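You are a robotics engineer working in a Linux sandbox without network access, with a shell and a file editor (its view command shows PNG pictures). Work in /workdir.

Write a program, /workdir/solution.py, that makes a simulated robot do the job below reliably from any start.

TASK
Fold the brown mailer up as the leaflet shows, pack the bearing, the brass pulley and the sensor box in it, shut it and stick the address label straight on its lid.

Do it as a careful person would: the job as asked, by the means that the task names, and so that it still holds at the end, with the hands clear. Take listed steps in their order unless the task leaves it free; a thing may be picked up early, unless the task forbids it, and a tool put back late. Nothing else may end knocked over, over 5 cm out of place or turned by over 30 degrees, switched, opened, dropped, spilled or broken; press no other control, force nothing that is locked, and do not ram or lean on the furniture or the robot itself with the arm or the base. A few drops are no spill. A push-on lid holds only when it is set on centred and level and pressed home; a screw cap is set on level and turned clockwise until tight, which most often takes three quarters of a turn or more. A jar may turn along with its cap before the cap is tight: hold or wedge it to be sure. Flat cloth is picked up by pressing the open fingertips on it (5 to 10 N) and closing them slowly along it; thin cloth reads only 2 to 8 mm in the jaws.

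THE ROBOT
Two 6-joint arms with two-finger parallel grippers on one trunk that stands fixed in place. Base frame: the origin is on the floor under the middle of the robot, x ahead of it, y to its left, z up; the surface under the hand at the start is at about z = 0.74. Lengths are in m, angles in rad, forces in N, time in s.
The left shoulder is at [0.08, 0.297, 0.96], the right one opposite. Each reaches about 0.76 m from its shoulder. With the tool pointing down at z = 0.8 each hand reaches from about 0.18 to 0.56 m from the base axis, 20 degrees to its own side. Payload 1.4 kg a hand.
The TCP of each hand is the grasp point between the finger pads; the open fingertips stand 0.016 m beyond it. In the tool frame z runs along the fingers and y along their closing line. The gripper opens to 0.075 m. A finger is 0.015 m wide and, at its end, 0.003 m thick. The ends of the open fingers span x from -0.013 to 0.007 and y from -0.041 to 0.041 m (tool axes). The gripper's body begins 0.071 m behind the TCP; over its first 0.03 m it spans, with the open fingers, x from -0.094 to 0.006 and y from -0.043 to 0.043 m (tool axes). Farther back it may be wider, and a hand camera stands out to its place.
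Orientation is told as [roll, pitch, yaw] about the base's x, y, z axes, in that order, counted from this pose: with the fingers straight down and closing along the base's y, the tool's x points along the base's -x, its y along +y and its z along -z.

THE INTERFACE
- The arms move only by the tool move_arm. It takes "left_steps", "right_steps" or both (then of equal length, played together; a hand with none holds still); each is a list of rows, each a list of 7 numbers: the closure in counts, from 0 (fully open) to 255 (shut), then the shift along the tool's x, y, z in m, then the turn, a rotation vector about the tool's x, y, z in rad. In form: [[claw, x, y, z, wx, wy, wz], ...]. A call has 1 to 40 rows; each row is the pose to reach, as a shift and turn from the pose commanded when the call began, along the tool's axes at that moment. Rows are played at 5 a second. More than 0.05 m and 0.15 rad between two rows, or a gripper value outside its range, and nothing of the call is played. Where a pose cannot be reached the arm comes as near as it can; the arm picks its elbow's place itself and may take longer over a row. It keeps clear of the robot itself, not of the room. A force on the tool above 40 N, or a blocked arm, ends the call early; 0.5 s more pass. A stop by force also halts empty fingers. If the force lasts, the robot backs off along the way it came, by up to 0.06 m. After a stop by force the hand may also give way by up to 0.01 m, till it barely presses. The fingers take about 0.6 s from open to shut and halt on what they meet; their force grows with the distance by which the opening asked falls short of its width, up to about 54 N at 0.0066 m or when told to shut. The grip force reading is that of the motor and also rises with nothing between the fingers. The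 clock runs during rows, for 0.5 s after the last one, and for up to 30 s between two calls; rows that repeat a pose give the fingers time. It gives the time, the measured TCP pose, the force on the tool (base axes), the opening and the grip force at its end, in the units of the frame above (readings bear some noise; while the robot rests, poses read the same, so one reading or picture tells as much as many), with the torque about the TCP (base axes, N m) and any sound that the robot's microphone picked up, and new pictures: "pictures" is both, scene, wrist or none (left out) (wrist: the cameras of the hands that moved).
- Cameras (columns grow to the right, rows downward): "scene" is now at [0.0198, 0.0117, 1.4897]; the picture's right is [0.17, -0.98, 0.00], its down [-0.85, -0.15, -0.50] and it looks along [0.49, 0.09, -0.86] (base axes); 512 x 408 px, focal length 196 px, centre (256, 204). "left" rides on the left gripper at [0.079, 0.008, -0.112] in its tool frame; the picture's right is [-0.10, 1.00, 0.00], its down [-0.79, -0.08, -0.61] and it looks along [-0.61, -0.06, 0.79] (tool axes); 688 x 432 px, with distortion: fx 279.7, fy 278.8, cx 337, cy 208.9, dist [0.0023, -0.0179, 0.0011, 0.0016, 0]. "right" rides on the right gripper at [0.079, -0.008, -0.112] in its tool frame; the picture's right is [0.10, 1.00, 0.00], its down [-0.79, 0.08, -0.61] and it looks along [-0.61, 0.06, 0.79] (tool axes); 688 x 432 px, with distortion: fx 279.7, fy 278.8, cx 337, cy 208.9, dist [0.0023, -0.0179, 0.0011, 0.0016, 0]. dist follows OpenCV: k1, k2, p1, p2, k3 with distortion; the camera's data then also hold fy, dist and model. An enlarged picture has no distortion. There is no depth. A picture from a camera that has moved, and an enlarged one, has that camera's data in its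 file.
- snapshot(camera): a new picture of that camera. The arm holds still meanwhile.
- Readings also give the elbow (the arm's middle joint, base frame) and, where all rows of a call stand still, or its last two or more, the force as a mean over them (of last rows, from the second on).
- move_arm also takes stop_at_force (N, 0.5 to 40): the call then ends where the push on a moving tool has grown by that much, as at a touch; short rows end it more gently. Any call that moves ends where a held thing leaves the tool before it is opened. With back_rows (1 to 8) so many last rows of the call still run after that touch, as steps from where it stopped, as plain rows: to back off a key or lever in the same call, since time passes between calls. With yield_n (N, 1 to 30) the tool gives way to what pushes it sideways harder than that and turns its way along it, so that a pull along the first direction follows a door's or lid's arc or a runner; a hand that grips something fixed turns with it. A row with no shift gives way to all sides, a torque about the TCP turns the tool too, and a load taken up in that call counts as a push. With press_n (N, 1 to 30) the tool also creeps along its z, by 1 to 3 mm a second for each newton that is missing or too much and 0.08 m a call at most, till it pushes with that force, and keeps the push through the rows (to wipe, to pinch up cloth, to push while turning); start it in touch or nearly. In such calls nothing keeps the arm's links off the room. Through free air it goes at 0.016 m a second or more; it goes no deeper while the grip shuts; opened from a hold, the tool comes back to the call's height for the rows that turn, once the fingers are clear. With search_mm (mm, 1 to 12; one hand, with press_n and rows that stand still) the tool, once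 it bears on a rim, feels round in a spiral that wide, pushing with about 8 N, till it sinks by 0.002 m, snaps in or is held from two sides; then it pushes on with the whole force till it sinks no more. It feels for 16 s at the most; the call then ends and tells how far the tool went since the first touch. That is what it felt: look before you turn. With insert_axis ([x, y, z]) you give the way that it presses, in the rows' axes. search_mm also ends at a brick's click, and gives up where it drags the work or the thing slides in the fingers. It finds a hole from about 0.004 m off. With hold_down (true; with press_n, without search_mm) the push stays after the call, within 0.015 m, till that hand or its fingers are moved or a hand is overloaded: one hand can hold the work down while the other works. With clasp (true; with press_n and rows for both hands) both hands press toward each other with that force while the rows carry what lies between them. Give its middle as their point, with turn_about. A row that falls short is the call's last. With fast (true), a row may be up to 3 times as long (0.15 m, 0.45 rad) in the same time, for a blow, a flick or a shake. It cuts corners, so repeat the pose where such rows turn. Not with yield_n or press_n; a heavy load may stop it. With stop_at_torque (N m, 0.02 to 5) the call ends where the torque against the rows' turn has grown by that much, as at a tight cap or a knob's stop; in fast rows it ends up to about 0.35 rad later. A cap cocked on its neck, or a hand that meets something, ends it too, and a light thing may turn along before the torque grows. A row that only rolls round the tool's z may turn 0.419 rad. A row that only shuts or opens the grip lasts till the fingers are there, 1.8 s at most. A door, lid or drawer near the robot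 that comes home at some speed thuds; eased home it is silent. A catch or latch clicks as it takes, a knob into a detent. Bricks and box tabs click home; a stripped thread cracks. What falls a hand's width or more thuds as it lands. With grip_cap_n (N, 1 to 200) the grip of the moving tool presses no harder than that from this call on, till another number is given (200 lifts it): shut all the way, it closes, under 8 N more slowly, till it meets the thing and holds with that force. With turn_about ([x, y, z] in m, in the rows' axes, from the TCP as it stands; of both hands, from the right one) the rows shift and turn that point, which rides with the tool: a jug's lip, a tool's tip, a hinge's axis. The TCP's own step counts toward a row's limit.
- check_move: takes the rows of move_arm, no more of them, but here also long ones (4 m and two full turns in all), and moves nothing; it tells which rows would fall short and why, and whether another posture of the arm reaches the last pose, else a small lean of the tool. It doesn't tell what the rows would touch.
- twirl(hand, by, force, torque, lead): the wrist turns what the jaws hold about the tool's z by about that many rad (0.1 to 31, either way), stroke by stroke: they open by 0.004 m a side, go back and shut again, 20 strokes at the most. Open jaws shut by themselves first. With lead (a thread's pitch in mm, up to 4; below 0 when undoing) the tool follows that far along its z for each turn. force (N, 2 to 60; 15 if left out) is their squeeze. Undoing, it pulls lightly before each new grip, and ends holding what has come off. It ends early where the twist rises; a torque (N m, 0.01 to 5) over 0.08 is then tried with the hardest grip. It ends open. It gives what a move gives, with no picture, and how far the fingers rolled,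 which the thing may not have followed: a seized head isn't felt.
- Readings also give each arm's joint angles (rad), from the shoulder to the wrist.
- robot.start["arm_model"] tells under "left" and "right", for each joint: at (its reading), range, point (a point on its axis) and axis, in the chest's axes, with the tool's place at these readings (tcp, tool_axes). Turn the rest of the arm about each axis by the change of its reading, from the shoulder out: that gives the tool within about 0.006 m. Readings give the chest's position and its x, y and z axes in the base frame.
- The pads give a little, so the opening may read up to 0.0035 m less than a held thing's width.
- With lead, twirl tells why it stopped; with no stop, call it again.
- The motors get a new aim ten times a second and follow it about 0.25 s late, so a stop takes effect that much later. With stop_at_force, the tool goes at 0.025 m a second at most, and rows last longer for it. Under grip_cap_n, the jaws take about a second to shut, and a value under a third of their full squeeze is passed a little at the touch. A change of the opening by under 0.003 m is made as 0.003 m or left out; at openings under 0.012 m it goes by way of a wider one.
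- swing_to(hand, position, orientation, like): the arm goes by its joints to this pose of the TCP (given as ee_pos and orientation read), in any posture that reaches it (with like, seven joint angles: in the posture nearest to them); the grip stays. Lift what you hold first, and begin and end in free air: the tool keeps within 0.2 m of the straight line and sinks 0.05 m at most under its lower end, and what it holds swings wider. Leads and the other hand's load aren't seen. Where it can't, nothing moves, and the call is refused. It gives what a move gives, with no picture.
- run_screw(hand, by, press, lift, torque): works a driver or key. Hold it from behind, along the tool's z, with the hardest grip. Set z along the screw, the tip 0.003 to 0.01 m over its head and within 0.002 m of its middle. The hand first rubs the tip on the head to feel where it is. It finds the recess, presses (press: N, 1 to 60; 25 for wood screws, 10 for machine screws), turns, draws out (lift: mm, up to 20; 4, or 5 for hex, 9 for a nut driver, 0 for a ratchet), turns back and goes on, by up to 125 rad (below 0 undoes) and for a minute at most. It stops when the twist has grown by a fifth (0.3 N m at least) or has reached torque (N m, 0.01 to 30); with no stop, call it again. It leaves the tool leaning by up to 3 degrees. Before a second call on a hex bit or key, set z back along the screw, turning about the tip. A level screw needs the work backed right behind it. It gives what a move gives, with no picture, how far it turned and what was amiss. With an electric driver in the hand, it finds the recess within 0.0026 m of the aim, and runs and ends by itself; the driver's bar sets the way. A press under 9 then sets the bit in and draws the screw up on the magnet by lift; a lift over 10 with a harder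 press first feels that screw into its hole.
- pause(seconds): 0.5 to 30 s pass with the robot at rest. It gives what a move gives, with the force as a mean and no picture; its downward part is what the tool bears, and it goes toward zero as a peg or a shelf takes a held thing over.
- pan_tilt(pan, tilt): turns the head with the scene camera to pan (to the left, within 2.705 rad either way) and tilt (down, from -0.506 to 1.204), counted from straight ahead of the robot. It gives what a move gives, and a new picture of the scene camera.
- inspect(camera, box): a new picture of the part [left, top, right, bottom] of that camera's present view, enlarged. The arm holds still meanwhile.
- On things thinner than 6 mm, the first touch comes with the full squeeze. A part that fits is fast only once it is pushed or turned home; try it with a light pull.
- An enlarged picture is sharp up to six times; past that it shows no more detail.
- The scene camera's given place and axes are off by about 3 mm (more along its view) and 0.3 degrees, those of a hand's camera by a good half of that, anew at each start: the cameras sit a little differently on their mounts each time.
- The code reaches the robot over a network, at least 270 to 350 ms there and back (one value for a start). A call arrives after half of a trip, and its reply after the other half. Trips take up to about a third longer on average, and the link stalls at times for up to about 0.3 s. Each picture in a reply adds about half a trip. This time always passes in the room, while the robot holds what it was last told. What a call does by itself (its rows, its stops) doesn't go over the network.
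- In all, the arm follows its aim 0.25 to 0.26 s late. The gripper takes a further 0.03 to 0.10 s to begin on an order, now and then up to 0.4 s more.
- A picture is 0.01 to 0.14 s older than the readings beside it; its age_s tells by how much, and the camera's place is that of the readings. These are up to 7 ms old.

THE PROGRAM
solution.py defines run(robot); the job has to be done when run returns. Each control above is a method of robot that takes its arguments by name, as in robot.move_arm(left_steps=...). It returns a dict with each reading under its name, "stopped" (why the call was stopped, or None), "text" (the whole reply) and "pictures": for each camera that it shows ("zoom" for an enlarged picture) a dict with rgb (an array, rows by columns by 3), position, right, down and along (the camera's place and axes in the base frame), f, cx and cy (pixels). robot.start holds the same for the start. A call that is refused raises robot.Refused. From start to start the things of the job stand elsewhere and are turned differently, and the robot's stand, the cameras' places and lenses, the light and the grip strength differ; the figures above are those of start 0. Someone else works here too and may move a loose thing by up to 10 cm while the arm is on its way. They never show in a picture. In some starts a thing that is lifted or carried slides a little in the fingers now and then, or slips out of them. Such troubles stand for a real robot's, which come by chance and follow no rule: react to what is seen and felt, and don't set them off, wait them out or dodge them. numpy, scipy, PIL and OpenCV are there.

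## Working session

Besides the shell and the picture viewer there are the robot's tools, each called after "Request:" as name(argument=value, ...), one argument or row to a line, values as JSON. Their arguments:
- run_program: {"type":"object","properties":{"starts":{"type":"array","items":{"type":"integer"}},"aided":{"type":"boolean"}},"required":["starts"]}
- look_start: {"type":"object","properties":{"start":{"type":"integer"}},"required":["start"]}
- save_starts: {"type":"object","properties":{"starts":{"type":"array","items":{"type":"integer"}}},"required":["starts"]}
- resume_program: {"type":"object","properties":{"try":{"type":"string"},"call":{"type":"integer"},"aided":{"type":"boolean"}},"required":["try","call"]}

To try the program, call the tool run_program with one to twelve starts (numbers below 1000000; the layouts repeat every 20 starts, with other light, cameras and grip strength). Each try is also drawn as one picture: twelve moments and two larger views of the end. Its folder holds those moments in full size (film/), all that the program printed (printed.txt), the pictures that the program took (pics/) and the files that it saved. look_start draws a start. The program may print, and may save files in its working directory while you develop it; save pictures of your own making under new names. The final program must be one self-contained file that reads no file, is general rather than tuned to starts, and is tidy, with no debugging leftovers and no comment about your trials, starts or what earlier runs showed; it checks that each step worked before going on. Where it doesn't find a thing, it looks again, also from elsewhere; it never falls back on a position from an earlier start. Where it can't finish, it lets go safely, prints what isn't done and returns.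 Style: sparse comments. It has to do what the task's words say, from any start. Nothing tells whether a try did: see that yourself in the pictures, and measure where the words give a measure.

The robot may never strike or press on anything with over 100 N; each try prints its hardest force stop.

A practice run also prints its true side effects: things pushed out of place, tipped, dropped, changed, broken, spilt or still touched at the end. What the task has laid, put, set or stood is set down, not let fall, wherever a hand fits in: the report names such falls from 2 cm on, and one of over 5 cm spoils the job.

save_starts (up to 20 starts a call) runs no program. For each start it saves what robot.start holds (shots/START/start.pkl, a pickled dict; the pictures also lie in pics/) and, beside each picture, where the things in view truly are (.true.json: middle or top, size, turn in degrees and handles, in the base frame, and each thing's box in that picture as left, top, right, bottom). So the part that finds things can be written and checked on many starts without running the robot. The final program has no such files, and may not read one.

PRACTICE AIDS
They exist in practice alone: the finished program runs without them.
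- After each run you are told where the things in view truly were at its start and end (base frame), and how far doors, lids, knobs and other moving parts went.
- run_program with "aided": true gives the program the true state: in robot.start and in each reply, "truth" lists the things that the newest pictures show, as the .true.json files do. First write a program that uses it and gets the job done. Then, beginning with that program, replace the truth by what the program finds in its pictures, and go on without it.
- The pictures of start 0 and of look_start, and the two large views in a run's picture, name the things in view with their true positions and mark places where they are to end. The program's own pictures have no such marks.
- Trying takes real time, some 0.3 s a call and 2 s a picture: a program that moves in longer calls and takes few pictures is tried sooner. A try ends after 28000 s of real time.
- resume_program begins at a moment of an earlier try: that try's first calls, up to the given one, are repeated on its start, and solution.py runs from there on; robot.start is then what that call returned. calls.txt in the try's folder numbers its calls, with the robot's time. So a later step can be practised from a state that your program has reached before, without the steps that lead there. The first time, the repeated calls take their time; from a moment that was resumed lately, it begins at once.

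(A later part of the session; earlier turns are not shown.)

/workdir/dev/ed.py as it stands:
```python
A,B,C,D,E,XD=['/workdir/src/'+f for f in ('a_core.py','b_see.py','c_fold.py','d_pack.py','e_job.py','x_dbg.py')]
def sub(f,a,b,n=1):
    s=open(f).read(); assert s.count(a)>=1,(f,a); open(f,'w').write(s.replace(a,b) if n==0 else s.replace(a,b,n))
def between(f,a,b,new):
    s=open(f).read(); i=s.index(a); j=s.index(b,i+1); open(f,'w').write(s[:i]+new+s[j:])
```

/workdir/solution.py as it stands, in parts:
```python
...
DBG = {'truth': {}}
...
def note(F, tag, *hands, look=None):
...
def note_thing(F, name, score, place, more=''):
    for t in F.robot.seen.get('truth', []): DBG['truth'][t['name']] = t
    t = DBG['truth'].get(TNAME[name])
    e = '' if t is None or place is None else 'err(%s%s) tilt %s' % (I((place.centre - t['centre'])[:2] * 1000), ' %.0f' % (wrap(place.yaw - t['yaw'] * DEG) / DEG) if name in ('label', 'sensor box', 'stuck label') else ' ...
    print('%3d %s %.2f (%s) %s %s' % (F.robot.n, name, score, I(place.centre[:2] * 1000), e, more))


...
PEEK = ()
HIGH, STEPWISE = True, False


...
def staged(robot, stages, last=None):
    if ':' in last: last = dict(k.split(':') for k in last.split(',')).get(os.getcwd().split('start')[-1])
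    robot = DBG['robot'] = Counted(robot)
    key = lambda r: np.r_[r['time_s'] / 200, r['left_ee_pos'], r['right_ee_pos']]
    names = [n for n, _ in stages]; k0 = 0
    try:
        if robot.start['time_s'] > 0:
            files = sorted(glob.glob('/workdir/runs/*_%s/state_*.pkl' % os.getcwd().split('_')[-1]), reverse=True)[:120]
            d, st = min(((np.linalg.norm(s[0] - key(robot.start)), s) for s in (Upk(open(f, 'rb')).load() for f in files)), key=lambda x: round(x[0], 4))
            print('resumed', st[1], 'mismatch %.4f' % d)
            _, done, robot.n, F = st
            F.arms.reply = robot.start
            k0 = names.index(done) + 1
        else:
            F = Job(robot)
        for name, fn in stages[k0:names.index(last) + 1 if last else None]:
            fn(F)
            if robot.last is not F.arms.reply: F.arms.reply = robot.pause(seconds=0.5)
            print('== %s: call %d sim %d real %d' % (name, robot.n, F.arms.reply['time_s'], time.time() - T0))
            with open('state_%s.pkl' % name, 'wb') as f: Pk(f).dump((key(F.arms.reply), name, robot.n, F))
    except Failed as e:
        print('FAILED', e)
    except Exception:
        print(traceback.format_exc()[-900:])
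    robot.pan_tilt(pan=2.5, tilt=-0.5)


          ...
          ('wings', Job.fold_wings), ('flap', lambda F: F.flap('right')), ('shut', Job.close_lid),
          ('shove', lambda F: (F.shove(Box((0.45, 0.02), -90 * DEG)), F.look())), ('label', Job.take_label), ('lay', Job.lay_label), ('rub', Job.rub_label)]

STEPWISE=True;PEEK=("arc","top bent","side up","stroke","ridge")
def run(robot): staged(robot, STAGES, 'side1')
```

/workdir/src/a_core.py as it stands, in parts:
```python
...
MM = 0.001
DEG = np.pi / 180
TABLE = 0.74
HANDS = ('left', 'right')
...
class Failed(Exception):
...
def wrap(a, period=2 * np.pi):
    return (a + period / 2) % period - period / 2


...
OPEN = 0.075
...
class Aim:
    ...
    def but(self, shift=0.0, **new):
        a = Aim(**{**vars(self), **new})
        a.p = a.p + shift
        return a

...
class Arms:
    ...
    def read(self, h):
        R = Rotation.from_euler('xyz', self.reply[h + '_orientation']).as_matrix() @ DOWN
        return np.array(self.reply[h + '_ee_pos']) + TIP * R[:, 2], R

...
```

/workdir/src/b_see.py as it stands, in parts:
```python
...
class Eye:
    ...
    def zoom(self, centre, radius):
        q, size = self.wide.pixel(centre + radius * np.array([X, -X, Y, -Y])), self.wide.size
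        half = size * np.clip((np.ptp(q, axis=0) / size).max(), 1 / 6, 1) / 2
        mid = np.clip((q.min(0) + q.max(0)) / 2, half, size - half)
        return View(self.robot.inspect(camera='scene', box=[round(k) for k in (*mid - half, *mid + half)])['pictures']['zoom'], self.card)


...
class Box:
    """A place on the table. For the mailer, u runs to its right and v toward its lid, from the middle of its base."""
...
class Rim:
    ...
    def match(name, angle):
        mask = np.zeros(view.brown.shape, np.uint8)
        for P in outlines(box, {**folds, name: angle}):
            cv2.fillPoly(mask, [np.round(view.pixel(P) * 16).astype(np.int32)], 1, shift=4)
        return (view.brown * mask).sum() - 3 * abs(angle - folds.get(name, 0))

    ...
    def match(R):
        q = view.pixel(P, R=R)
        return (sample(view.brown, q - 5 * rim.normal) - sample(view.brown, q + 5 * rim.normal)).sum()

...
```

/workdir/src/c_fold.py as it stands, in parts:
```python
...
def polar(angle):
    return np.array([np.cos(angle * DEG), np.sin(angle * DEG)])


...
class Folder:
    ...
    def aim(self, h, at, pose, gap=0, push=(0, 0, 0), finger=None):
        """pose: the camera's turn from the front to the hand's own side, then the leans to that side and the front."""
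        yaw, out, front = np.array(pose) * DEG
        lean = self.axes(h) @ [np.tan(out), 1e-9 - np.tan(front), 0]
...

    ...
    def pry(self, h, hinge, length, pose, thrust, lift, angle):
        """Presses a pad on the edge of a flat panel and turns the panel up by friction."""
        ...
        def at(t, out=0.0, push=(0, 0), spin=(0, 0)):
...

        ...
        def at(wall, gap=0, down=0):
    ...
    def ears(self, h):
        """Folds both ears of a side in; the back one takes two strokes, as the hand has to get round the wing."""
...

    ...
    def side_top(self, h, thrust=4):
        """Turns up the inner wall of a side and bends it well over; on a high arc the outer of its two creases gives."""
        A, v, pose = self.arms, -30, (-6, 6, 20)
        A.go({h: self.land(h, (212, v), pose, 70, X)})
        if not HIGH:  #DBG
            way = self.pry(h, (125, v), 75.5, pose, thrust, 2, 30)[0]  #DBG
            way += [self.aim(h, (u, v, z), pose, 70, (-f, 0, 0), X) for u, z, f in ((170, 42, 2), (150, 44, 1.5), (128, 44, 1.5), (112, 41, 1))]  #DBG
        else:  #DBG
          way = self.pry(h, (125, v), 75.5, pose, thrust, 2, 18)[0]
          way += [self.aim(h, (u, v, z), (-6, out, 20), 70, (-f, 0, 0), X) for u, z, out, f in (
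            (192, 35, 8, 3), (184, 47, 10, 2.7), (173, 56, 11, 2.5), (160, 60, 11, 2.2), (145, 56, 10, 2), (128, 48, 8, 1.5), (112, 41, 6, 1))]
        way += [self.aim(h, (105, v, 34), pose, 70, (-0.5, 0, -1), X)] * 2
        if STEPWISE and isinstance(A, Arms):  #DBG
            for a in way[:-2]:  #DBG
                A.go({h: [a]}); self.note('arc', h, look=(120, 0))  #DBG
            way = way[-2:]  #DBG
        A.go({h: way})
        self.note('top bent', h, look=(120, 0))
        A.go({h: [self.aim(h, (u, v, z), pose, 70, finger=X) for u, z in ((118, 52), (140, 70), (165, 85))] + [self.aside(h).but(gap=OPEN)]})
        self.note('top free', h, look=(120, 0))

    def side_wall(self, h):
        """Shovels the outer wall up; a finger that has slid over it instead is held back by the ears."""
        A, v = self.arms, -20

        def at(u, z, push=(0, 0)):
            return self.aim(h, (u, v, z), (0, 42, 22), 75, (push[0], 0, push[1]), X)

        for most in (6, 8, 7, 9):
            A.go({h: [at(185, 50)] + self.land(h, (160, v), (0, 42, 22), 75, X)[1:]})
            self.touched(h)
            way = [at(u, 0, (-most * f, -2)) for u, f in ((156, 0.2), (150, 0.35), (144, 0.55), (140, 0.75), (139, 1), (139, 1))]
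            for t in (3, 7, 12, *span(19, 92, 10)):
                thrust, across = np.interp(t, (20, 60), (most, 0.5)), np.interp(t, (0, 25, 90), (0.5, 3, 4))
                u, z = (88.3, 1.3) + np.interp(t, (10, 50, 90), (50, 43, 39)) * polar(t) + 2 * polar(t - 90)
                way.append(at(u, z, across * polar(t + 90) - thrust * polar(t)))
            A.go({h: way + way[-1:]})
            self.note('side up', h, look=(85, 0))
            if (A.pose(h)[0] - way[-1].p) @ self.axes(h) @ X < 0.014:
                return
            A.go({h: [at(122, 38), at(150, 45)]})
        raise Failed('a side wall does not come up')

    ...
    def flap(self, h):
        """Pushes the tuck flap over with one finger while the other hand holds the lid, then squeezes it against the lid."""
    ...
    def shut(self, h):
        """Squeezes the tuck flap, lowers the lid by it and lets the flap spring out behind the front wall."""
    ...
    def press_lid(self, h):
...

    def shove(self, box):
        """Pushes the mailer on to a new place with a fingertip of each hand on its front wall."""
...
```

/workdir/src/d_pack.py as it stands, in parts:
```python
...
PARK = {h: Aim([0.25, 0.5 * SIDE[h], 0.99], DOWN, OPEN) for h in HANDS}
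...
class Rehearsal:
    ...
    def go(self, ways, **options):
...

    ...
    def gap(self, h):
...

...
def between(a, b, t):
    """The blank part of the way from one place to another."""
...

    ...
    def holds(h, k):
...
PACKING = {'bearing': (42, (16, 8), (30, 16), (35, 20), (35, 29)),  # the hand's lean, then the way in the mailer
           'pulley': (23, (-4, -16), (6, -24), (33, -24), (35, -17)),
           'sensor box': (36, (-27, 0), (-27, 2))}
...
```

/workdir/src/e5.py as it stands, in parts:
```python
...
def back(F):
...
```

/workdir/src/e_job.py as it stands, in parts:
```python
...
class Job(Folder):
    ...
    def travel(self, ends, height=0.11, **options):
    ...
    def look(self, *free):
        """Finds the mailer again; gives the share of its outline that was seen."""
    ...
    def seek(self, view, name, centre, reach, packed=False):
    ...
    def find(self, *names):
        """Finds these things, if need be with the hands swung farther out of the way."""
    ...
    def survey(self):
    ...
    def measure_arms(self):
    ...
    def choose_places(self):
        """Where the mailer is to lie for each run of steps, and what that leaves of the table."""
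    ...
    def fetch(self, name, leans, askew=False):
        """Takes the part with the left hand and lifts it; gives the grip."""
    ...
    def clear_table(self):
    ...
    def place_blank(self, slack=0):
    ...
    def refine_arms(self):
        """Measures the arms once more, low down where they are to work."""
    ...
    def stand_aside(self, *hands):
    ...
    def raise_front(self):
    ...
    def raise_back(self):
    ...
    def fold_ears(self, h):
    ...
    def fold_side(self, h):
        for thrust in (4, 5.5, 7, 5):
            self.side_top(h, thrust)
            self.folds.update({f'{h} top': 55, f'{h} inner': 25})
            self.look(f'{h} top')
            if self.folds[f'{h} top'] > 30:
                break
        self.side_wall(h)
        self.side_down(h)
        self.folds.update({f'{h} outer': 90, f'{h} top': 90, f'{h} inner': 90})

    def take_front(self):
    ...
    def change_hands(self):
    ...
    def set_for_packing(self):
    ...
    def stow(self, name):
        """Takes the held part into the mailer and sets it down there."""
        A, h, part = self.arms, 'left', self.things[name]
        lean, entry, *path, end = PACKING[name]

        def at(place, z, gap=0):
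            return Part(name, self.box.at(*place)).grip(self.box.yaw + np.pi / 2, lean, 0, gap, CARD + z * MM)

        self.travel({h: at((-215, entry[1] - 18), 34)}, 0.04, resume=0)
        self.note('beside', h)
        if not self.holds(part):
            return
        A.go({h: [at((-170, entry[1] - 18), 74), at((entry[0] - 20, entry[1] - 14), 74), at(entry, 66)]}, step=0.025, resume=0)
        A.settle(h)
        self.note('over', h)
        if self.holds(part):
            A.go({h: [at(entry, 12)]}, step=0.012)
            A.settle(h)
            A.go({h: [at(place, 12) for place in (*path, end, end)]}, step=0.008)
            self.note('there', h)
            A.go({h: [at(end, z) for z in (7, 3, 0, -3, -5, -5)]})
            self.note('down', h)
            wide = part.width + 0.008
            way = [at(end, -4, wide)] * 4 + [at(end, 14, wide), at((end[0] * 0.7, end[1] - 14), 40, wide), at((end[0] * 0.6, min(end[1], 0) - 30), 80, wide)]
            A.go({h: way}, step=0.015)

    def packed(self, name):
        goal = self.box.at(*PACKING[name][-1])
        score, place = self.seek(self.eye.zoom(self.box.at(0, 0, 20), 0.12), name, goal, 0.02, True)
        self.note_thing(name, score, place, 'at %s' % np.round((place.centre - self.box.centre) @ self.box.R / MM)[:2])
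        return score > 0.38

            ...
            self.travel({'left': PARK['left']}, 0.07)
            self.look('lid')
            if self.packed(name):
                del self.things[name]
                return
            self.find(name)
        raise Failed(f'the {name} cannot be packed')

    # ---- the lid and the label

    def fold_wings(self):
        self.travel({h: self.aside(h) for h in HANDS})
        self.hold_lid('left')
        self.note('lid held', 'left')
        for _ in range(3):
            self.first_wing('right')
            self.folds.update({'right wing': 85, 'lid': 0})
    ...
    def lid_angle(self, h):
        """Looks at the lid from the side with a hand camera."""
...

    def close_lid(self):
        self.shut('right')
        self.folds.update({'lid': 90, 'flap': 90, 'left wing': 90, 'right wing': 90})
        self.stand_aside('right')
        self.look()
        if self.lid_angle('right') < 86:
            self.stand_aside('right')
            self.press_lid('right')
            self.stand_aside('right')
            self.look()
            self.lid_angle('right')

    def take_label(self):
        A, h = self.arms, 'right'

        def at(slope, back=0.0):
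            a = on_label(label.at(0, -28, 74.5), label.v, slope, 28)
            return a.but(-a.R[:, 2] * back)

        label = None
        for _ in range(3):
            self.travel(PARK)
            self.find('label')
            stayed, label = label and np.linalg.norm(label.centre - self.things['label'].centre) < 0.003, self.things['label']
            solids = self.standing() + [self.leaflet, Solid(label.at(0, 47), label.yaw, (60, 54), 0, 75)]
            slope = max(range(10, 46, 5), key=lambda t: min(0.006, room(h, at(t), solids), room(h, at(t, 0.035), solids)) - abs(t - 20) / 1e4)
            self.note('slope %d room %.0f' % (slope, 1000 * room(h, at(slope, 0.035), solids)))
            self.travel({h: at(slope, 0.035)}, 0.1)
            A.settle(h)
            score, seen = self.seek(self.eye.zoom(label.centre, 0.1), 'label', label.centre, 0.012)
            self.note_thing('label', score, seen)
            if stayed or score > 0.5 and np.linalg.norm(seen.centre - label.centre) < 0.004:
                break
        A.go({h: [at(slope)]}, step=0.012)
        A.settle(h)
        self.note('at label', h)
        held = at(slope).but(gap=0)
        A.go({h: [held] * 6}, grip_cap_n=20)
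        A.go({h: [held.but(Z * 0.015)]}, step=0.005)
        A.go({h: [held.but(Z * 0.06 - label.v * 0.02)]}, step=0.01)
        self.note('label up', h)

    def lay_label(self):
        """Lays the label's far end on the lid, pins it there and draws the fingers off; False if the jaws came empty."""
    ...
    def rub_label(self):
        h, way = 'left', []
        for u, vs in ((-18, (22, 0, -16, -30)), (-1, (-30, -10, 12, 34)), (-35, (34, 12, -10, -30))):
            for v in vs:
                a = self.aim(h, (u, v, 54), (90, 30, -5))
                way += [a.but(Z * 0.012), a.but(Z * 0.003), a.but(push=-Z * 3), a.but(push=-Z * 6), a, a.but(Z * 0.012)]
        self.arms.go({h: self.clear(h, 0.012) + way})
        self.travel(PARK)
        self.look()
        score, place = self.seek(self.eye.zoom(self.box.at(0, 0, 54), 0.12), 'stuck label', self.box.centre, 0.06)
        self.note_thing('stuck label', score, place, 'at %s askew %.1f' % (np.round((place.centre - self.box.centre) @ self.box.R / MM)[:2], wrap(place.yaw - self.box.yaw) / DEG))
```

```bash
cd /workdir && cat src/b_see.py
```

```text
# ---------------------------------------------------------------- cameras

class View:
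    """A picture and the camera that took it."""

    def __init__(self, picture, card=None):
        self.rgb = np.asarray(picture['rgb'])
        self.at = np.array(picture['position'], float)
        self.R = Rotation.from_matrix(np.column_stack([picture[k] for k in ('right', 'down', 'along')])).as_matrix()
        self.f = np.array([picture['f'], picture.get('fy') or picture['f']])
        self.c = np.array([picture['cx'], picture['cy']]) - 0.5
        self.dist = picture.get('dist')
        self.size = np.array(self.rgb.shape[1::-1])
        im = cv2.GaussianBlur(self.rgb.astype(np.float32), (0, 0), 0.7)
        self.warmth = (im[..., 0] - im[..., 2]) / (im[..., 0] + im[..., 2] + 40)
        self.brown = np.clip(8 * (self.warmth + 0.15 - (card or np.percentile(self.warmth, 96))), -1, 1)

    def pixel(self, P, at=None, R=None):
        v = (P - (self.at if at is None else at)) @ (self.R if R is None else R)
        z = np.maximum(v[..., 2], 1e-3)
        x, y = v[..., 0] / z, v[..., 1] / z
        if self.dist is not None:
            k1, k2, p1, p2, k3 = self.dist
            r = np.minimum(x * x + y * y, 2.6)
            g = 1 + r * (k1 + r * (k2 + r * k3))
            x, y = x * g + 2 * p1 * x * y + p2 * (r + 2 * x * x), y * g + p1 * (r + 2 * y * y) + 2 * p2 * x * y
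        return np.stack([x, y], -1) * self.f + self.c

    def inside(self, q, margin=0):
        return ((q > margin) & (q < self.size - 1 - margin)).all(-1)

    def plan(self, image, centre, half, step):
        """The image as if seen from straight above, at the height of `centre`; rows run along x."""
        return sample(image, self.pixel(centre + grid(half, step)))

    def cast(self, P, z=TABLE):
        """Where the sight lines through these points meet a level plane."""
        return self.at + (P - self.at) * ((z - self.at[2]) / (P[..., 2:] - self.at[2]))


class Eye:
    """The head camera, turned to the table."""

    def __init__(self, robot):
        self.robot = robot
        picture = robot.pan_tilt(pan=0, tilt=1.1)['pictures']['scene']
        self.card = np.percentile(View(picture).warmth, 99.3)
        self.wide = View(picture, self.card)

    def zoom(self, centre, radius):
        q, size = self.wide.pixel(centre + radius * np.array([X, -X, Y, -Y])), self.wide.size
        half = size * np.clip((np.ptp(q, axis=0) / size).max(), 1 / 6, 1) / 2
        mid = np.clip((q.min(0) + q.max(0)) / 2, half, size - half)
        return View(self.robot.inspect(camera='scene', box=[round(k) for k in (*mid - half, *mid + half)])['pictures']['zoom'], self.card)


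def grid(half, step):
    k = np.arange(-round(half / step), round(half / step) + 1) * step
    return k[:, None, None] * X + k[:, None] * Y


def best_match(image, template, yaws, step, method):
    """The score, shift from the image's middle and yaw at which the template fits best."""
    found = []
    for yaw in yaws:
        score = cv2.matchTemplate(image, template(yaw).astype(np.float32), method)
        k = np.unravel_index(score.argmax(), score.shape)
        found.append((score[k], np.r_[k - (np.array(score.shape) - 1) / 2, 0] * step, yaw))
    return max(found, key=lambda f: f[0])


def sample(image, q):
    m = np.clip(q, -1e4, 1e4).astype(np.float32).reshape(len(q), -1, 2)
    return cv2.remap(image, m, None, cv2.INTER_LINEAR).reshape(q.shape[:-1] + image.shape[2:])


def seek_edges(view, q, n, reach):
    """Where card gives way to background along each normal."""
    d = np.arange(-reach - 2, reach + 2.01, 0.5)
    s = sample(view.brown, q[:, None] + n[:, None] * d[None, :, None])
    sharp = np.maximum(s[:, 2:-6] - s[:, 6:-2], 0)
    k = (s[:, :-8] - s[:, 8:] + sharp).argmax(1)
    i, d = np.arange(len(k)), d[4:-4]
    found = (s[i, k] > 0.15) & (s[i, k + 8] < -0.15) & view.inside(q, reach + 3)
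    w = sharp ** 2 * (abs(d[None] - d[k][:, None]) <= 2)
    return q + n * ((w * d).sum(1) / (w.sum(1) + 1e-9))[:, None], found


def robust_step(f, x, prior, scale):
    r = f(x)
    J = np.stack([(f(x + e * 1e-5) - r) / 1e-5 for e in np.eye(len(x))], 1)
    w = 1 / (1 + (r / scale) ** 2)
    H = J.T @ (J * w[:, None]) + np.diag(prior)
    return x - np.linalg.solve(H, J.T @ (w * r)), r, H


# ---------------------------------------------------------------- finding the mailer

CARD = 2.6 * MM
PANELS = {  # the panel it hangs on, the hinge's axis and place, and the outline, in mm on the flat blank
    'base': (None, X, 0, [(88.3, -51.5), (88.3, 51.5)]),
    'front': ('base', -X, 51.5, [(0, -95), (7.5, -98.5), (11.5, -105.7), (86, -105.7), (86, -51.5)]),
    'back': ('base', X, 51.5, [(86, 51.5), (86, 104.5)]),
    'lid': ('back', X, 104.5, [(78.5, 104.5), (78.5, 204.5)]),
    'flap': ('lid', X, 204.5, [(73, 204.5), (73, 231), (71.2, 239.5), (65.7, 247.4), (58, 251.7), (50, 253.2)]),
    'front ear': ('front', -Y, 85, [(85, -103.6), (107.5, -102.3), (133.3, -87.5), (133.3, -59.5), (129.5, -55.2), (85, -55.2)]),
    'back ear': ('back', -Y, 85, [(85, 55.2), (129.5, 55.2), (133.3, 59.5), (133.3, 87.5), (107.5, 102), (85, 103.3)]),
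    'wing': ('lid', -Y, 77, [(77, 107.5), (80.5, 107.5), (92.8, 112.9), (100.8, 119.5), (110.5, 131.5), (122, 150.9), (122, 183), (77, 199.7)]),
    'outer': ('base', -Y, 88.3, [(88.3, -53.6), (141.5, -53.6), (141.5, 53.6), (88.3, 53.6)]),
    'top': ('outer', -Y, 141.5, [(141.5, -49.5), (148, -49.2), (148, 49.2), (141.5, 49.5)]),
    'inner': ('top', -Y, 148, [(148, -49.2), (200.5, -46.2), (200.5, 46.2), (148, 49.2)])}


class Box:
    """A place on the table. For the mailer, u runs to its right and v toward its lid, from the middle of its base."""

    def __init__(self, centre, yaw):
        self.centre, self.yaw = np.array([centre[0], centre[1], TABLE]), yaw
        self.R = rot(Z * yaw)
        self.u, self.v = self.R[:, 0], self.R[:, 1]

    def at(self, u, v, z=0.0):
        return self.centre + self.R @ np.array([u, v, z]) * MM


def outlines(box, folds, eye=None):
    """The corners of each panel's half, on the face turned to the eye. Folds are in degrees, by panel or by hand and panel."""
    shapes = []
    for h in HANDS:
        M, poses = box.R * [-SIDE[h], 1, 1], {None: (np.eye(3), 0 * Z)}
        for name, (parent, axis, place, corners) in PANELS.items():
            R, p = poses[parent]
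            hinge, turn = place * np.cross(Z, axis), rot(axis * folds.get(f'{h} {name}', folds.get(name, 0)) * DEG)
            R, p = poses[name] = R @ turn, p + R @ (hinge - turn @ hinge)
            if axis[0]:
                corners = corners + [(0, corners[-1][1]), (0, corners[0][1])]
            P = box.centre + (np.array(corners) @ R.T[:2] + p + 1.3 * Z) @ M.T * MM
            face = M @ R[:, 2]
            shapes.append(P if eye is None else P + 1.1 * MM * face * np.sign((eye - P[0]) @ face))
    return shapes


def corners_on(P, centre, half, step):
    return np.round(((P - centre)[:, 1::-1] / step + round(half / step)) * 16).astype(np.int32)


def shadow(view, shapes, centre, half, step):
    """The part of the table round `centre` that the shapes hide from the camera."""
    mask = np.zeros((2 * round(half / step) + 1,) * 2, np.uint8)
    for P in shapes:
        cv2.fillPoly(mask, [corners_on(view.cast(P), centre, half, step)], 1, shift=4)
    return mask


class Rim:
    """Points on those edges of the mailer that a camera sees against the background."""

    def __init__(self, view, box, folds):
        shapes = outlines(box, folds, view.at)
        a, b = self.ends(shapes)
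        length = np.linalg.norm(b - a, axis=1)
        counts = np.where(length > 0.009, length // 0.005, 0).astype(int)
        self.edge = np.repeat(np.arange(len(a)), counts)
        self.share = np.concatenate([0.5 + (1 - 0.005 / d) * ((np.arange(n) + 0.5) / n - 0.5) for d, n in zip(length, counts) if n])[:, None]
        P = self.points(shapes)
        ahead = P + ((b - a) / (length[:, None] + 1e-9))[self.edge] * MM
        flat, across = view.cast(P), units(np.cross(view.cast(ahead) - view.cast(P), Z))
        mask = shadow(view, shapes, box.centre, 0.5, MM).astype(np.float32)
        side = sum(sample(mask, (flat - box.centre + k * across)[:, 1::-1] / MM + 500) * -np.sign(k) for k in (-0.004, -0.002, 0.002, 0.004))
        q = view.pixel(P)
        n = units((view.pixel(ahead) - q)[:, ::-1] * [1, -1])
        n *= np.sign(side * (n * (view.pixel(flat + across * MM) - q)).sum(1))[:, None]
        keep = (abs(side) > 1.8) & view.inside(q, 6)
        self.edge, self.share, self.normal = self.edge[keep], self.share[keep], n[keep]

    def ends(self, shapes):
        return np.vstack(shapes), np.vstack([np.roll(s, -1, 0) for s in shapes])

    def points(self, shapes):
        a, b = self.ends(shapes)
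        return a[self.edge] + (b - a)[self.edge] * self.share


def search_mailer(view, guess, folds, reach, turn):
    """The place near the guess where the brown patch has the mailer's shape."""
    step, half = 0.004, 0.28

    def template(yaw):
        mask = shadow(view, outlines(Box(guess.centre, yaw), folds), guess.centre, half, step)
        return 2.0 * mask - cv2.dilate(mask, np.ones((9, 9))) - 0.7 * cv2.erode(mask, np.ones((9, 9)))

    image = view.plan(view.brown, guess.centre, half + reach, step)
    _, shift, yaw = best_match(image, template, guess.yaw + np.arange(-turn, turn + 1, 3) * DEG, step, cv2.TM_CCORR)
    return Box(guess.centre + shift, wrap(yaw))


def scan_folds(view, box, folds, free):
    """The angles of the free folds that match the brown patch best; in doubt they stay as they were expected."""
    def match(name, angle):
        mask = np.zeros(view.brown.shape, np.uint8)
        for P in outlines(box, {**folds, name: angle}):
            cv2.fillPoly(mask, [np.round(view.pixel(P) * 16).astype(np.int32)], 1, shift=4)
        return (view.brown * mask).sum() - 3 * abs(angle - folds.get(name, 0))

    for name in free:
        folds = {**folds, name: max(range(0, 111, 3), key=lambda angle: match(name, angle))}
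    return folds


def fit_mailer(view, box, folds, free=()):
    """Fits the place and the free folds to the edges seen; also gives the share of the edges that were found."""
    def state(x):
        return Box(box.centre[:2] + x[:2], box.yaw + x[2]), {**folds, **{k: folds.get(k, 0) + a / DEG for k, a in zip(free, x[3:])}}

    x = np.zeros(3 + len(free))
    for reach in (12, 10, 8, 6, 4, 3, 3):
        rim = Rim(view, *state(x))

        def pixels(x):
            return view.pixel(rim.points(outlines(*state(x), view.at)))

        seen, ok = seek_edges(view, pixels(x), rim.normal, reach)
        if ok.sum() < 15:
            return box, folds, 0.0
        for _ in range(2):
            x, r, _ = robust_step(lambda x: ((pixels(x) - seen) * rim.normal).sum(1)[ok], x, [1e4, 1e4, 300] + [60] * len(free), reach / 4)
    return *state(x), (abs(r) < 1.5).sum() / len(ok)


def place_camera(view, box, span):
    """A hand camera's true place, from the outline of the flat blank."""
    shapes = outlines(box, {}, view.at)
    rim, view = Rim(view, box, {}), copy.copy(view)
    P = rim.points(shapes)
    if len(P) < 25:
        return None

    def match(R):
        q = view.pixel(P, R=R)
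        return (sample(view.brown, q - 5 * rim.normal) - sample(view.brown, q + 5 * rim.normal)).sum()

    turns = np.arange(-span, span + 0.1)
    at, R = view.at, max((view.R @ rot(np.array([a, b, c]) * DEG) for a in turns for b in turns for c in (-3, 0, 3)), key=match)
    x = np.zeros(6)
    for reach in (12, 10, 8, 6, 4, 3, 3):
        view.at, view.R = at + x[:3], rot(x[3:]) @ R
        rim = Rim(view, box, {})
        P = rim.points(shapes)
        seen, ok = seek_edges(view, view.pixel(P), rim.normal, reach)
        if ok.sum() < 25:
            return None
        for _ in range(3):
            x, r, H = robust_step(lambda x: ((view.pixel(P, at + x[:3], rot(x[3:]) @ R) - seen) * rim.normal).sum(1)[ok],
                                  x, [1e3] * 3 + [10] * 3, reach / 5)
    return (at + x[:3], rot(x[3:]) @ R, np.linalg.inv(H)) if np.median(abs(r)) < 0.5 else None


class Calibration:
    """Fits both arms' joint errors, their cameras' seats and the head camera's offset to the places found for the hand cameras."""
    SPREAD = np.array(([0.05] * 6 + [0.0015] * 3 + [0.003] * 3) * 2 + [0.005, 0.005, 0.002])

    def __init__(self, arms):
        self.arms, self.shots, self.x = arms, [], np.zeros(27)

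    def camera(self, h, q, place, axes, x):
        own = x[12 * HANDS.index(h):]
        p, R = forward(h, q + own[:6])[:2]
        return p + R @ (place + own[6:9]) + x[24:], R @ rot(own[9:12]) @ axes

    def mount(self, h, view):
        p, R = self.arms.read(h)
        return h, self.arms.joints(h), R.T @ (view.at - p), R.T @ view.R

    def correct(self, h, view):
        view.at, view.R = self.camera(*self.mount(h, view), self.x)
        return view

    def count(self, h):
        return sum(shot[0][0] == h for shot in self.shots)

    def add(self, mount, view, box):
        view.at, view.R = self.camera(*mount, self.x)
        fit = place_camera(view, box, 3 if self.count(mount[0]) > 1 else 7)
        if fit is None:
            return
        spread = fit[2] * 0.1 + np.diag([0.001 ** 2] * 3 + [0.0035 ** 2] * 3)
        self.shots.append((mount, fit[0], fit[1], np.linalg.cholesky(np.linalg.inv(spread)).T))

        def miss(x):
            out = [x / self.SPREAD]
            for m, at, R, weight in self.shots:
                p, Q = self.camera(*m, x)
                out.append(weight @ np.r_[p - at, rotvec(Q @ R.T)])
            return np.concatenate(out)

        self.x = least_squares(miss, self.x, loss='soft_l1', f_scale=2.0, x_scale=self.SPREAD).x
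        self.arms.offset, self.arms.shift = {'left': self.x[:6], 'right': self.x[12:18]}, self.x[24:]


# ---------------------------------------------------------------- finding the other things

BLUE, WHITE, GREY, DARK, BROWN = np.array([(85, 105, 150), (235, 235, 235), (95, 100, 105), (25, 25, 30), (215, 175, 125)])
BRASS = np.array([[(105, 85, 35), (95, 65, 15)], [(185, 140, 55), (125, 85, 25)], [(245, 230, 120), (140, 110, 35)], [(255, 255, 230), (185, 150, 70)]])
PRINT = [(WHITE, 26, 39, 0, 0, 0, 0, 0), (WHITE * 0.6, 18, 5.5, 0, 0, 29.5, 0, 0), (WHITE * 0.8, 22, 3, 0, 0, 17, 0, 0), (WHITE * 0.7, 18, 6, 0, 0, -23, 0, 0)]
LOOKS = {  # the top's height, half the pattern's width, and its patches in each light: colour, half sizes, rounding, middle, depths (mm)
    'bearing': (18, 30, [((DARK + BLUE) / 2, 0, 0, 23.2, 0, 0, 0, 18), (WHITE, 0, 0, 23.2, 0, 0, 0, 0), (GREY, 0, 0, 19, 0, 0, 0, 0),
                         (WHITE, 0, 0, 13.2, 0, 0, 0, 0), (DARK, 0, 0, 9.6, 0, 0, 0, 0)]),
    'pulley': (26, 30, *([(side, 0, 0, 21, 0, 0, 8, 26), (top, 0, 0, 21, 0, 0, 8, 8), (side, 0, 0, 12, 0, 0, 0, 8),
                          (top, 0, 0, 12, 0, 0, 0, 0), (DARK, 0, 0, 4.8, 0, 0, 0, 0)] for top, side in BRASS)),
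    'sensor box': (26, 48, [(GREY * 1.2, 39, 22, 0, 0, 0, 0, 26), (WHITE, 39, 22, 0, 0, 0, 0, 0), (BLUE * 1.1, 39, 9, 0, 0, 13, 0, 0),
                            ((BLUE + WHITE) / 2, 33, 5.5, 0, 0, 13, 0, 0), (WHITE * 0.7, 18, 4, 0, -14, -13, 0, 0)]),
    'label': (75, 58, [((GREY + DARK) / 2, 59, 53, 0, 0, 47, 0, 75), (GREY, 59, 53, 0, 0, 47, 0, 0), (WHITE * 0.8, 50, 4, 0, 0, -12, 0, 0), *PRINT]),
    'stuck label': (54, 46, [(BROWN, 70, 70, 0, 0, 0, 0, 0), *PRINT])}
LEAFLET = 0.19


def spot(view, name, centre, reach, step, yaws, packed=False):
    """How well, where and at what yaw the thing's pattern fits best within this reach of the centre."""
    top, half, *patterns = LOOKS[name]
    centre = np.r_[centre[:2], TABLE + top * MM + CARD * packed]
    slant = (view.at - centre) / (view.at - centre)[2]
    ring = np.array([heading(a) for a in (np.arange(24) + 0.5) * 15 * DEG])

    def template(patches, yaw):
        image = np.full(grid(half * MM, step).shape, BROWN * 0.7 if packed else BLUE, np.uint8).repeat(3, 0).repeat(3, 1)
        for colour, a, b, radius, u, v, *depths in patches:
            P = (ring * radius + np.sign(ring) * (a, b, 0) + (u, v, 0)) @ rot(Z * yaw).T
            corners = corners_on(np.vstack([P + depth * slant for depth in depths]) * MM, 0, len(image) // 2 * step / 3, step / 3)
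            cv2.fillConvexPoly(image, cv2.convexHull(corners), colour.tolist(), shift=4)
        return cv2.GaussianBlur(image, (0, 0), 1.5)[1::3, 1::3]

    image = view.plan(view.rgb.astype(np.float32), centre, half * MM + reach, step)
    score, shift, yaw = max((best_match(image, functools.partial(template, patches), yaws, step, cv2.TM_CCOEFF_NORMED)
                             for patches in patterns), key=lambda f: f[0])
    return score, Box(centre + shift, wrap(yaw))


def find_leaflet(view):
    """The middle of the leaflet's foot, with v pointing behind it."""
    step, half, centre = 0.004, 0.24, np.array([0.68, 0, TABLE])

    def template(yaw):
        u, v, _ = np.moveaxis(grid(half, step) @ rot(Z * yaw), -1, 0)
        paper = (abs(u) < LEAFLET) & (v > 0) & (v < 0.03)
        frame = (abs(u) < LEAFLET + 0.03) & (abs(v) < 0.03) & ~paper
        return paper / paper.sum() - frame / frame.sum()

    rgb = view.rgb.astype(np.float32)
    image = view.plan(np.minimum(rgb[..., 0], rgb[..., 2]) - abs(rgb[..., 0] - rgb[..., 2]), centre, half + 0.25, step)
    _, shift, yaw = best_match(image, template, np.arange(-120, -59, 2) * DEG, step, cv2.TM_CCORR)
    return Box(centre + shift, yaw)


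def table_edge(view, start, way):
    """How far from the start the blue table top can be seen to reach that way."""
    k = np.arange(0, 0.35, 0.002)
    P = start + k[:, None, None] * way + np.arange(-0.15, 0.15, 0.005)[:, None] * np.cross(Z, way) * (1 + 2 * abs(way[0]))
    blue = np.percentile(-sample(view.warmth, view.pixel(P)), 70, axis=1)
    return start + way * k[np.flatnonzero(blue < 0.6 * np.median(blue[:30])).min(initial=len(k) - 1)]
```

```bash
cd /workdir && cp -r src src_old6 && cat > /tmp/e.py <<'EOF'
exec(open('/workdir/dev/ed.py').read())
between(C, "        if not HIGH:  #DBG", "        self.note('top bent'", '''        way = self.pry(h, (125, v), 75.5, pose, thrust, 2, 18)[0]
        way += [self.aim(h, (u, v, z), (-6, out, 20), 70, (-f, 0, 0), X) for u, z, out, f in (
            (192, 35, 8, 3), (184, 47, 10, 2.7), (173, 56, 11, 2.5), (160, 60, 11, 2.2), (145, 56, 10, 2), (128, 48, 8, 1.5), (114, 42, 6, 1))]
        A.go({h: way + [self.aim(h, (109, v, 37), pose, 70, (-0.5, 0, -1), X)] * 2})
''')
sub(C, "for most in (6, 8, 7, 9):", "for most in (5, 6, 8, 7):")
sub(C, "thrust, across = np.interp(t, (20, 60), (most, 0.5)), np.interp(t, (0, 25, 90), (0.5, 3, 4))", "thrust, across = np.interp(t, (18, 50), (most, 0.5)), np.interp(t, (0, 20, 35, 90), (0.5, 3, 4.3, 4))")
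sub(C, "np.interp(t, (10, 50, 90), (50, 43, 39)) * polar(t) + 2", "np.interp(t, (10, 50, 90), (50, 44, 39)) * polar(t) + 2")
sub(C, '"""Shovels the outer wall up; a finger that has slid over it instead is held back by the ears."""', '"""Shovels the outer wall up; where the finger locks on its edge, the wall is left raised enough for another go."""')
sub(C, "A.go({h: [at(122, 38), at(150, 45)]})", "A.go({h: [at(122, 34), at(150, 40)]})")
sub(C, "((156, 0.2), (150, 0.35), (144, 0.55), (140, 0.75), (139, 1), (139, 1))", "((156, 0.2), (150, 0.4), (144, 0.6), (140, 0.8), (139, 1))")
sub(C, "way = [at(u, 0, (-most * f, -2))", "way = [at(u, 0, (-most * f, -1.5))")
sub(XD, "HIGH, STEPWISE = True, False\n", "")
sub(E, """            if self.folds[f'{h} top'] > 30:
                break
""", """            if self.folds[f'{h} top'] > 30:
                break
        else:
            raise Failed('a side wall cannot be turned up')
""")
sub(E, "for thrust in (4, 5.5, 7, 5):", "for thrust in (4.5, 5.5, 7, 5, 8):")
between(E, "    def packed(self, name):", "    # ---- the lid and the label", '''    def packed(self, name, centre, reach):
        score, place = self.seek(self.eye.zoom(self.box.at(0, 0, 20), 0.12), name, centre, reach, True)
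        self.note_thing(name, score, place, 'at %s' % np.round((place.centre - self.box.centre) @ self.box.R / MM)[:2])
        return score > 0.38 + 2 * (reach - 0.02) and (abs((place.centre - self.box.centre) @ self.box.R)[:2] < (0.075, 0.045)).all()

    def pack(self, name):
        for _ in range(4):
            self.fetch(name, PACKING[name][:1])
            self.stow(name)
            self.travel({'left': PARK['left']}, 0.07)
            self.look('lid')
            if self.packed(name, self.box.at(*PACKING[name][-1]), 0.02):
                break
            try:
                self.find(name)
            except Failed:
                if self.packed(name, self.box.centre, 0.06):
                    break
                raise
        else:
            raise Failed(f'the {name} cannot be packed')
        del self.things[name]

''')
sub(E, """        self.note('beside', h)
        if not self.holds(part):
            return
""", """        self.note('beside', h)
        if not self.holds(part):
            return
        self.look('lid')
""")
between(E, "    def close_lid(self):", "    def take_label(self):", '''    def close_lid(self):
        h = 'right'
        self.shut(h)
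        self.folds.update({'lid': 90, 'flap': 90, 'left wing': 90, 'right wing': 90})
        for least in (86, 80, 78):
            self.stand_aside(h)
            self.look()
            if self.lid_angle(h) >= least:
                return
            self.stand_aside(h)
            self.press_lid(h)
        raise Failed('the lid does not stay shut')

''')
s=open(E).read()
i=s.index("        score, place = self.seek(self.eye.zoom(self.box.at(0, 0, 54), 0.12), 'stuck label'")
s=s[:i]+'''        score, place = self.seek(self.eye.zoom(self.box.at(0, 0, 54), 0.12), 'stuck label', self.box.centre, 0.06)
        self.note_thing('stuck label', score, place, 'at %s askew %.1f' % (np.round((place.centre - self.box.centre) @ self.box.R / MM)[:2], wrap(place.yaw - self.box.yaw) / DEG))
        if score < 0.5:
            raise Failed('the label is not seen on the lid')
        if abs(wrap(place.yaw - self.box.yaw, np.pi / 2)) > 8 * DEG:
            raise Failed('the label has stuck askew')

    # ---- the steps

    def lay_out(self):
        self.survey()
        self.measure_arms()
        self.choose_places()
        self.clear_table()
        self.place_blank()
        self.refine_arms()

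    def fold_up(self):
        self.raise_front()
        self.raise_back()
        self.take_front()
        self.fold_ears('right')
        self.fold_side('right')
        self.change_hands()
        self.fold_ears('left')
        self.fold_side('left')
        self.set_for_packing()

    def shut_up(self):
        self.fold_wings()
        self.flap('right')
        self.close_lid()

    def stick_label(self):
        self.shove(Box((0.45, 0.02), -90 * DEG))
        self.look()
        for _ in range(3):
            self.take_label()
            if self.lay_label():
                return self.rub_label()
        raise Failed('the label cannot be taken')

    def give_up(self):
        """Sets down a part that is being carried, lets go and draws the hands back."""
        A = self.arms
        for h in HANDS:
            a = A.aim[h].but(push=0 * Z, twist=0 * Z)
            if a.gap == 0 and A.gap(h) > 0.032:
                A.go({h: [a, a.but(Z * (TABLE - a.p[2]))]}, step=0.005, resume=0, stop_at_force=8)
            a = A.aim[h].but(push=0 * Z, twist=0 * Z)
            wide = a.but(gap=min(OPEN, A.gap(h) + 0.02))
            A.go({h: [a] + [wide] * 4 + [wide.but(-a.R[:, 2] * 0.06)]}, resume=0, grip_cap_n=200)
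        self.travel(PARK, 0.22)
'''
open(E,'w').write(s)
open('/workdir/src/f_run.py','w').write('''

def run(robot):
    job = Job(robot)
    steps = {'laying out the blank': job.lay_out, 'folding the mailer up': job.fold_up,
             **{f'packing the {name}': functools.partial(job.pack, name) for name in PACKING},
             'shutting the mailer': job.shut_up, 'sticking the label on': job.stick_label}
    for k, step in enumerate(steps.values()):
        try:
            step()
        except (Failed, robot.Refused, ValueError, cv2.error) as trouble:
            with contextlib.suppress(robot.Refused):
                job.give_up()
            print(f'Stopped: {trouble}. Not done: {", ".join(list(steps)[k:])}.')
            return
    print('The mailer is folded, packed, shut and labelled.')
''')
sub(XD, """('shove', lambda F: (F.shove(Box((0.45, 0.02), -90 * DEG)), F.look())), ('label', Job.take_label), ('lay', Job.lay_label), ('rub', Job.rub_label)]""", "('label', Job.stick_label)]")
sub(XD, """        print('FAILED', e)
""", """        print('FAILED', e)
        F.give_up()
""")
EOF
python3 /tmp/e.py
cat > mkfinal <<'EOF'
#!/usr/bin/env python3
import re,subprocess,sys
src=''.join(open('/workdir/src/'+f).read() for f in ('a_core.py','b_see.py','c_fold.py','d_pack.py','e_job.py','f_run.py'))
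L=[l for l in src.split('\n') if '#DBG' not in l and not re.match(r'\s*self\.note(_look|_thing)?\(',l)]
out=sys.argv[1] if len(sys.argv)>1 else '/workdir/solution.py'
open(out,'w').write('\n'.join(L))
subprocess.run(['python3','-m','py_compile',out]); subprocess.run(['python3','-m','pyflakes',out])
print(len(L),'lines')
EOF
chmod +x mkfinal; ./mkfinal /tmp/final.py; ./mk label 'PEEK=("top bent","flap held")'; cd dev && timeout 500 python3 t_plan.py 2>&1 | tail -5
```

```text
1864 lines
python3.13: No module named pyflakes
```

```bash
cd /workdir && sed -i "s/; subprocess.run(\['python3','-m','pyflakes',out\])//" mkfinal && (timeout 300 python3 dev/t_plan.py 3 2>&1 | tail -5)
```

```text
3 {'walls': '350 50 -90', 'right': '405 70 -90', 'left': '405 -10 -90'} space 18 18 18 391 50 t 1.5
   stay bs | p sp 63 g(4 15 0 75)->(420 380 0) rooms 23 35 43 t 3.2
    [25: turn 24/24 clear 83/83 -138 -58 0 0;138 58 0 0] t 1.5
```

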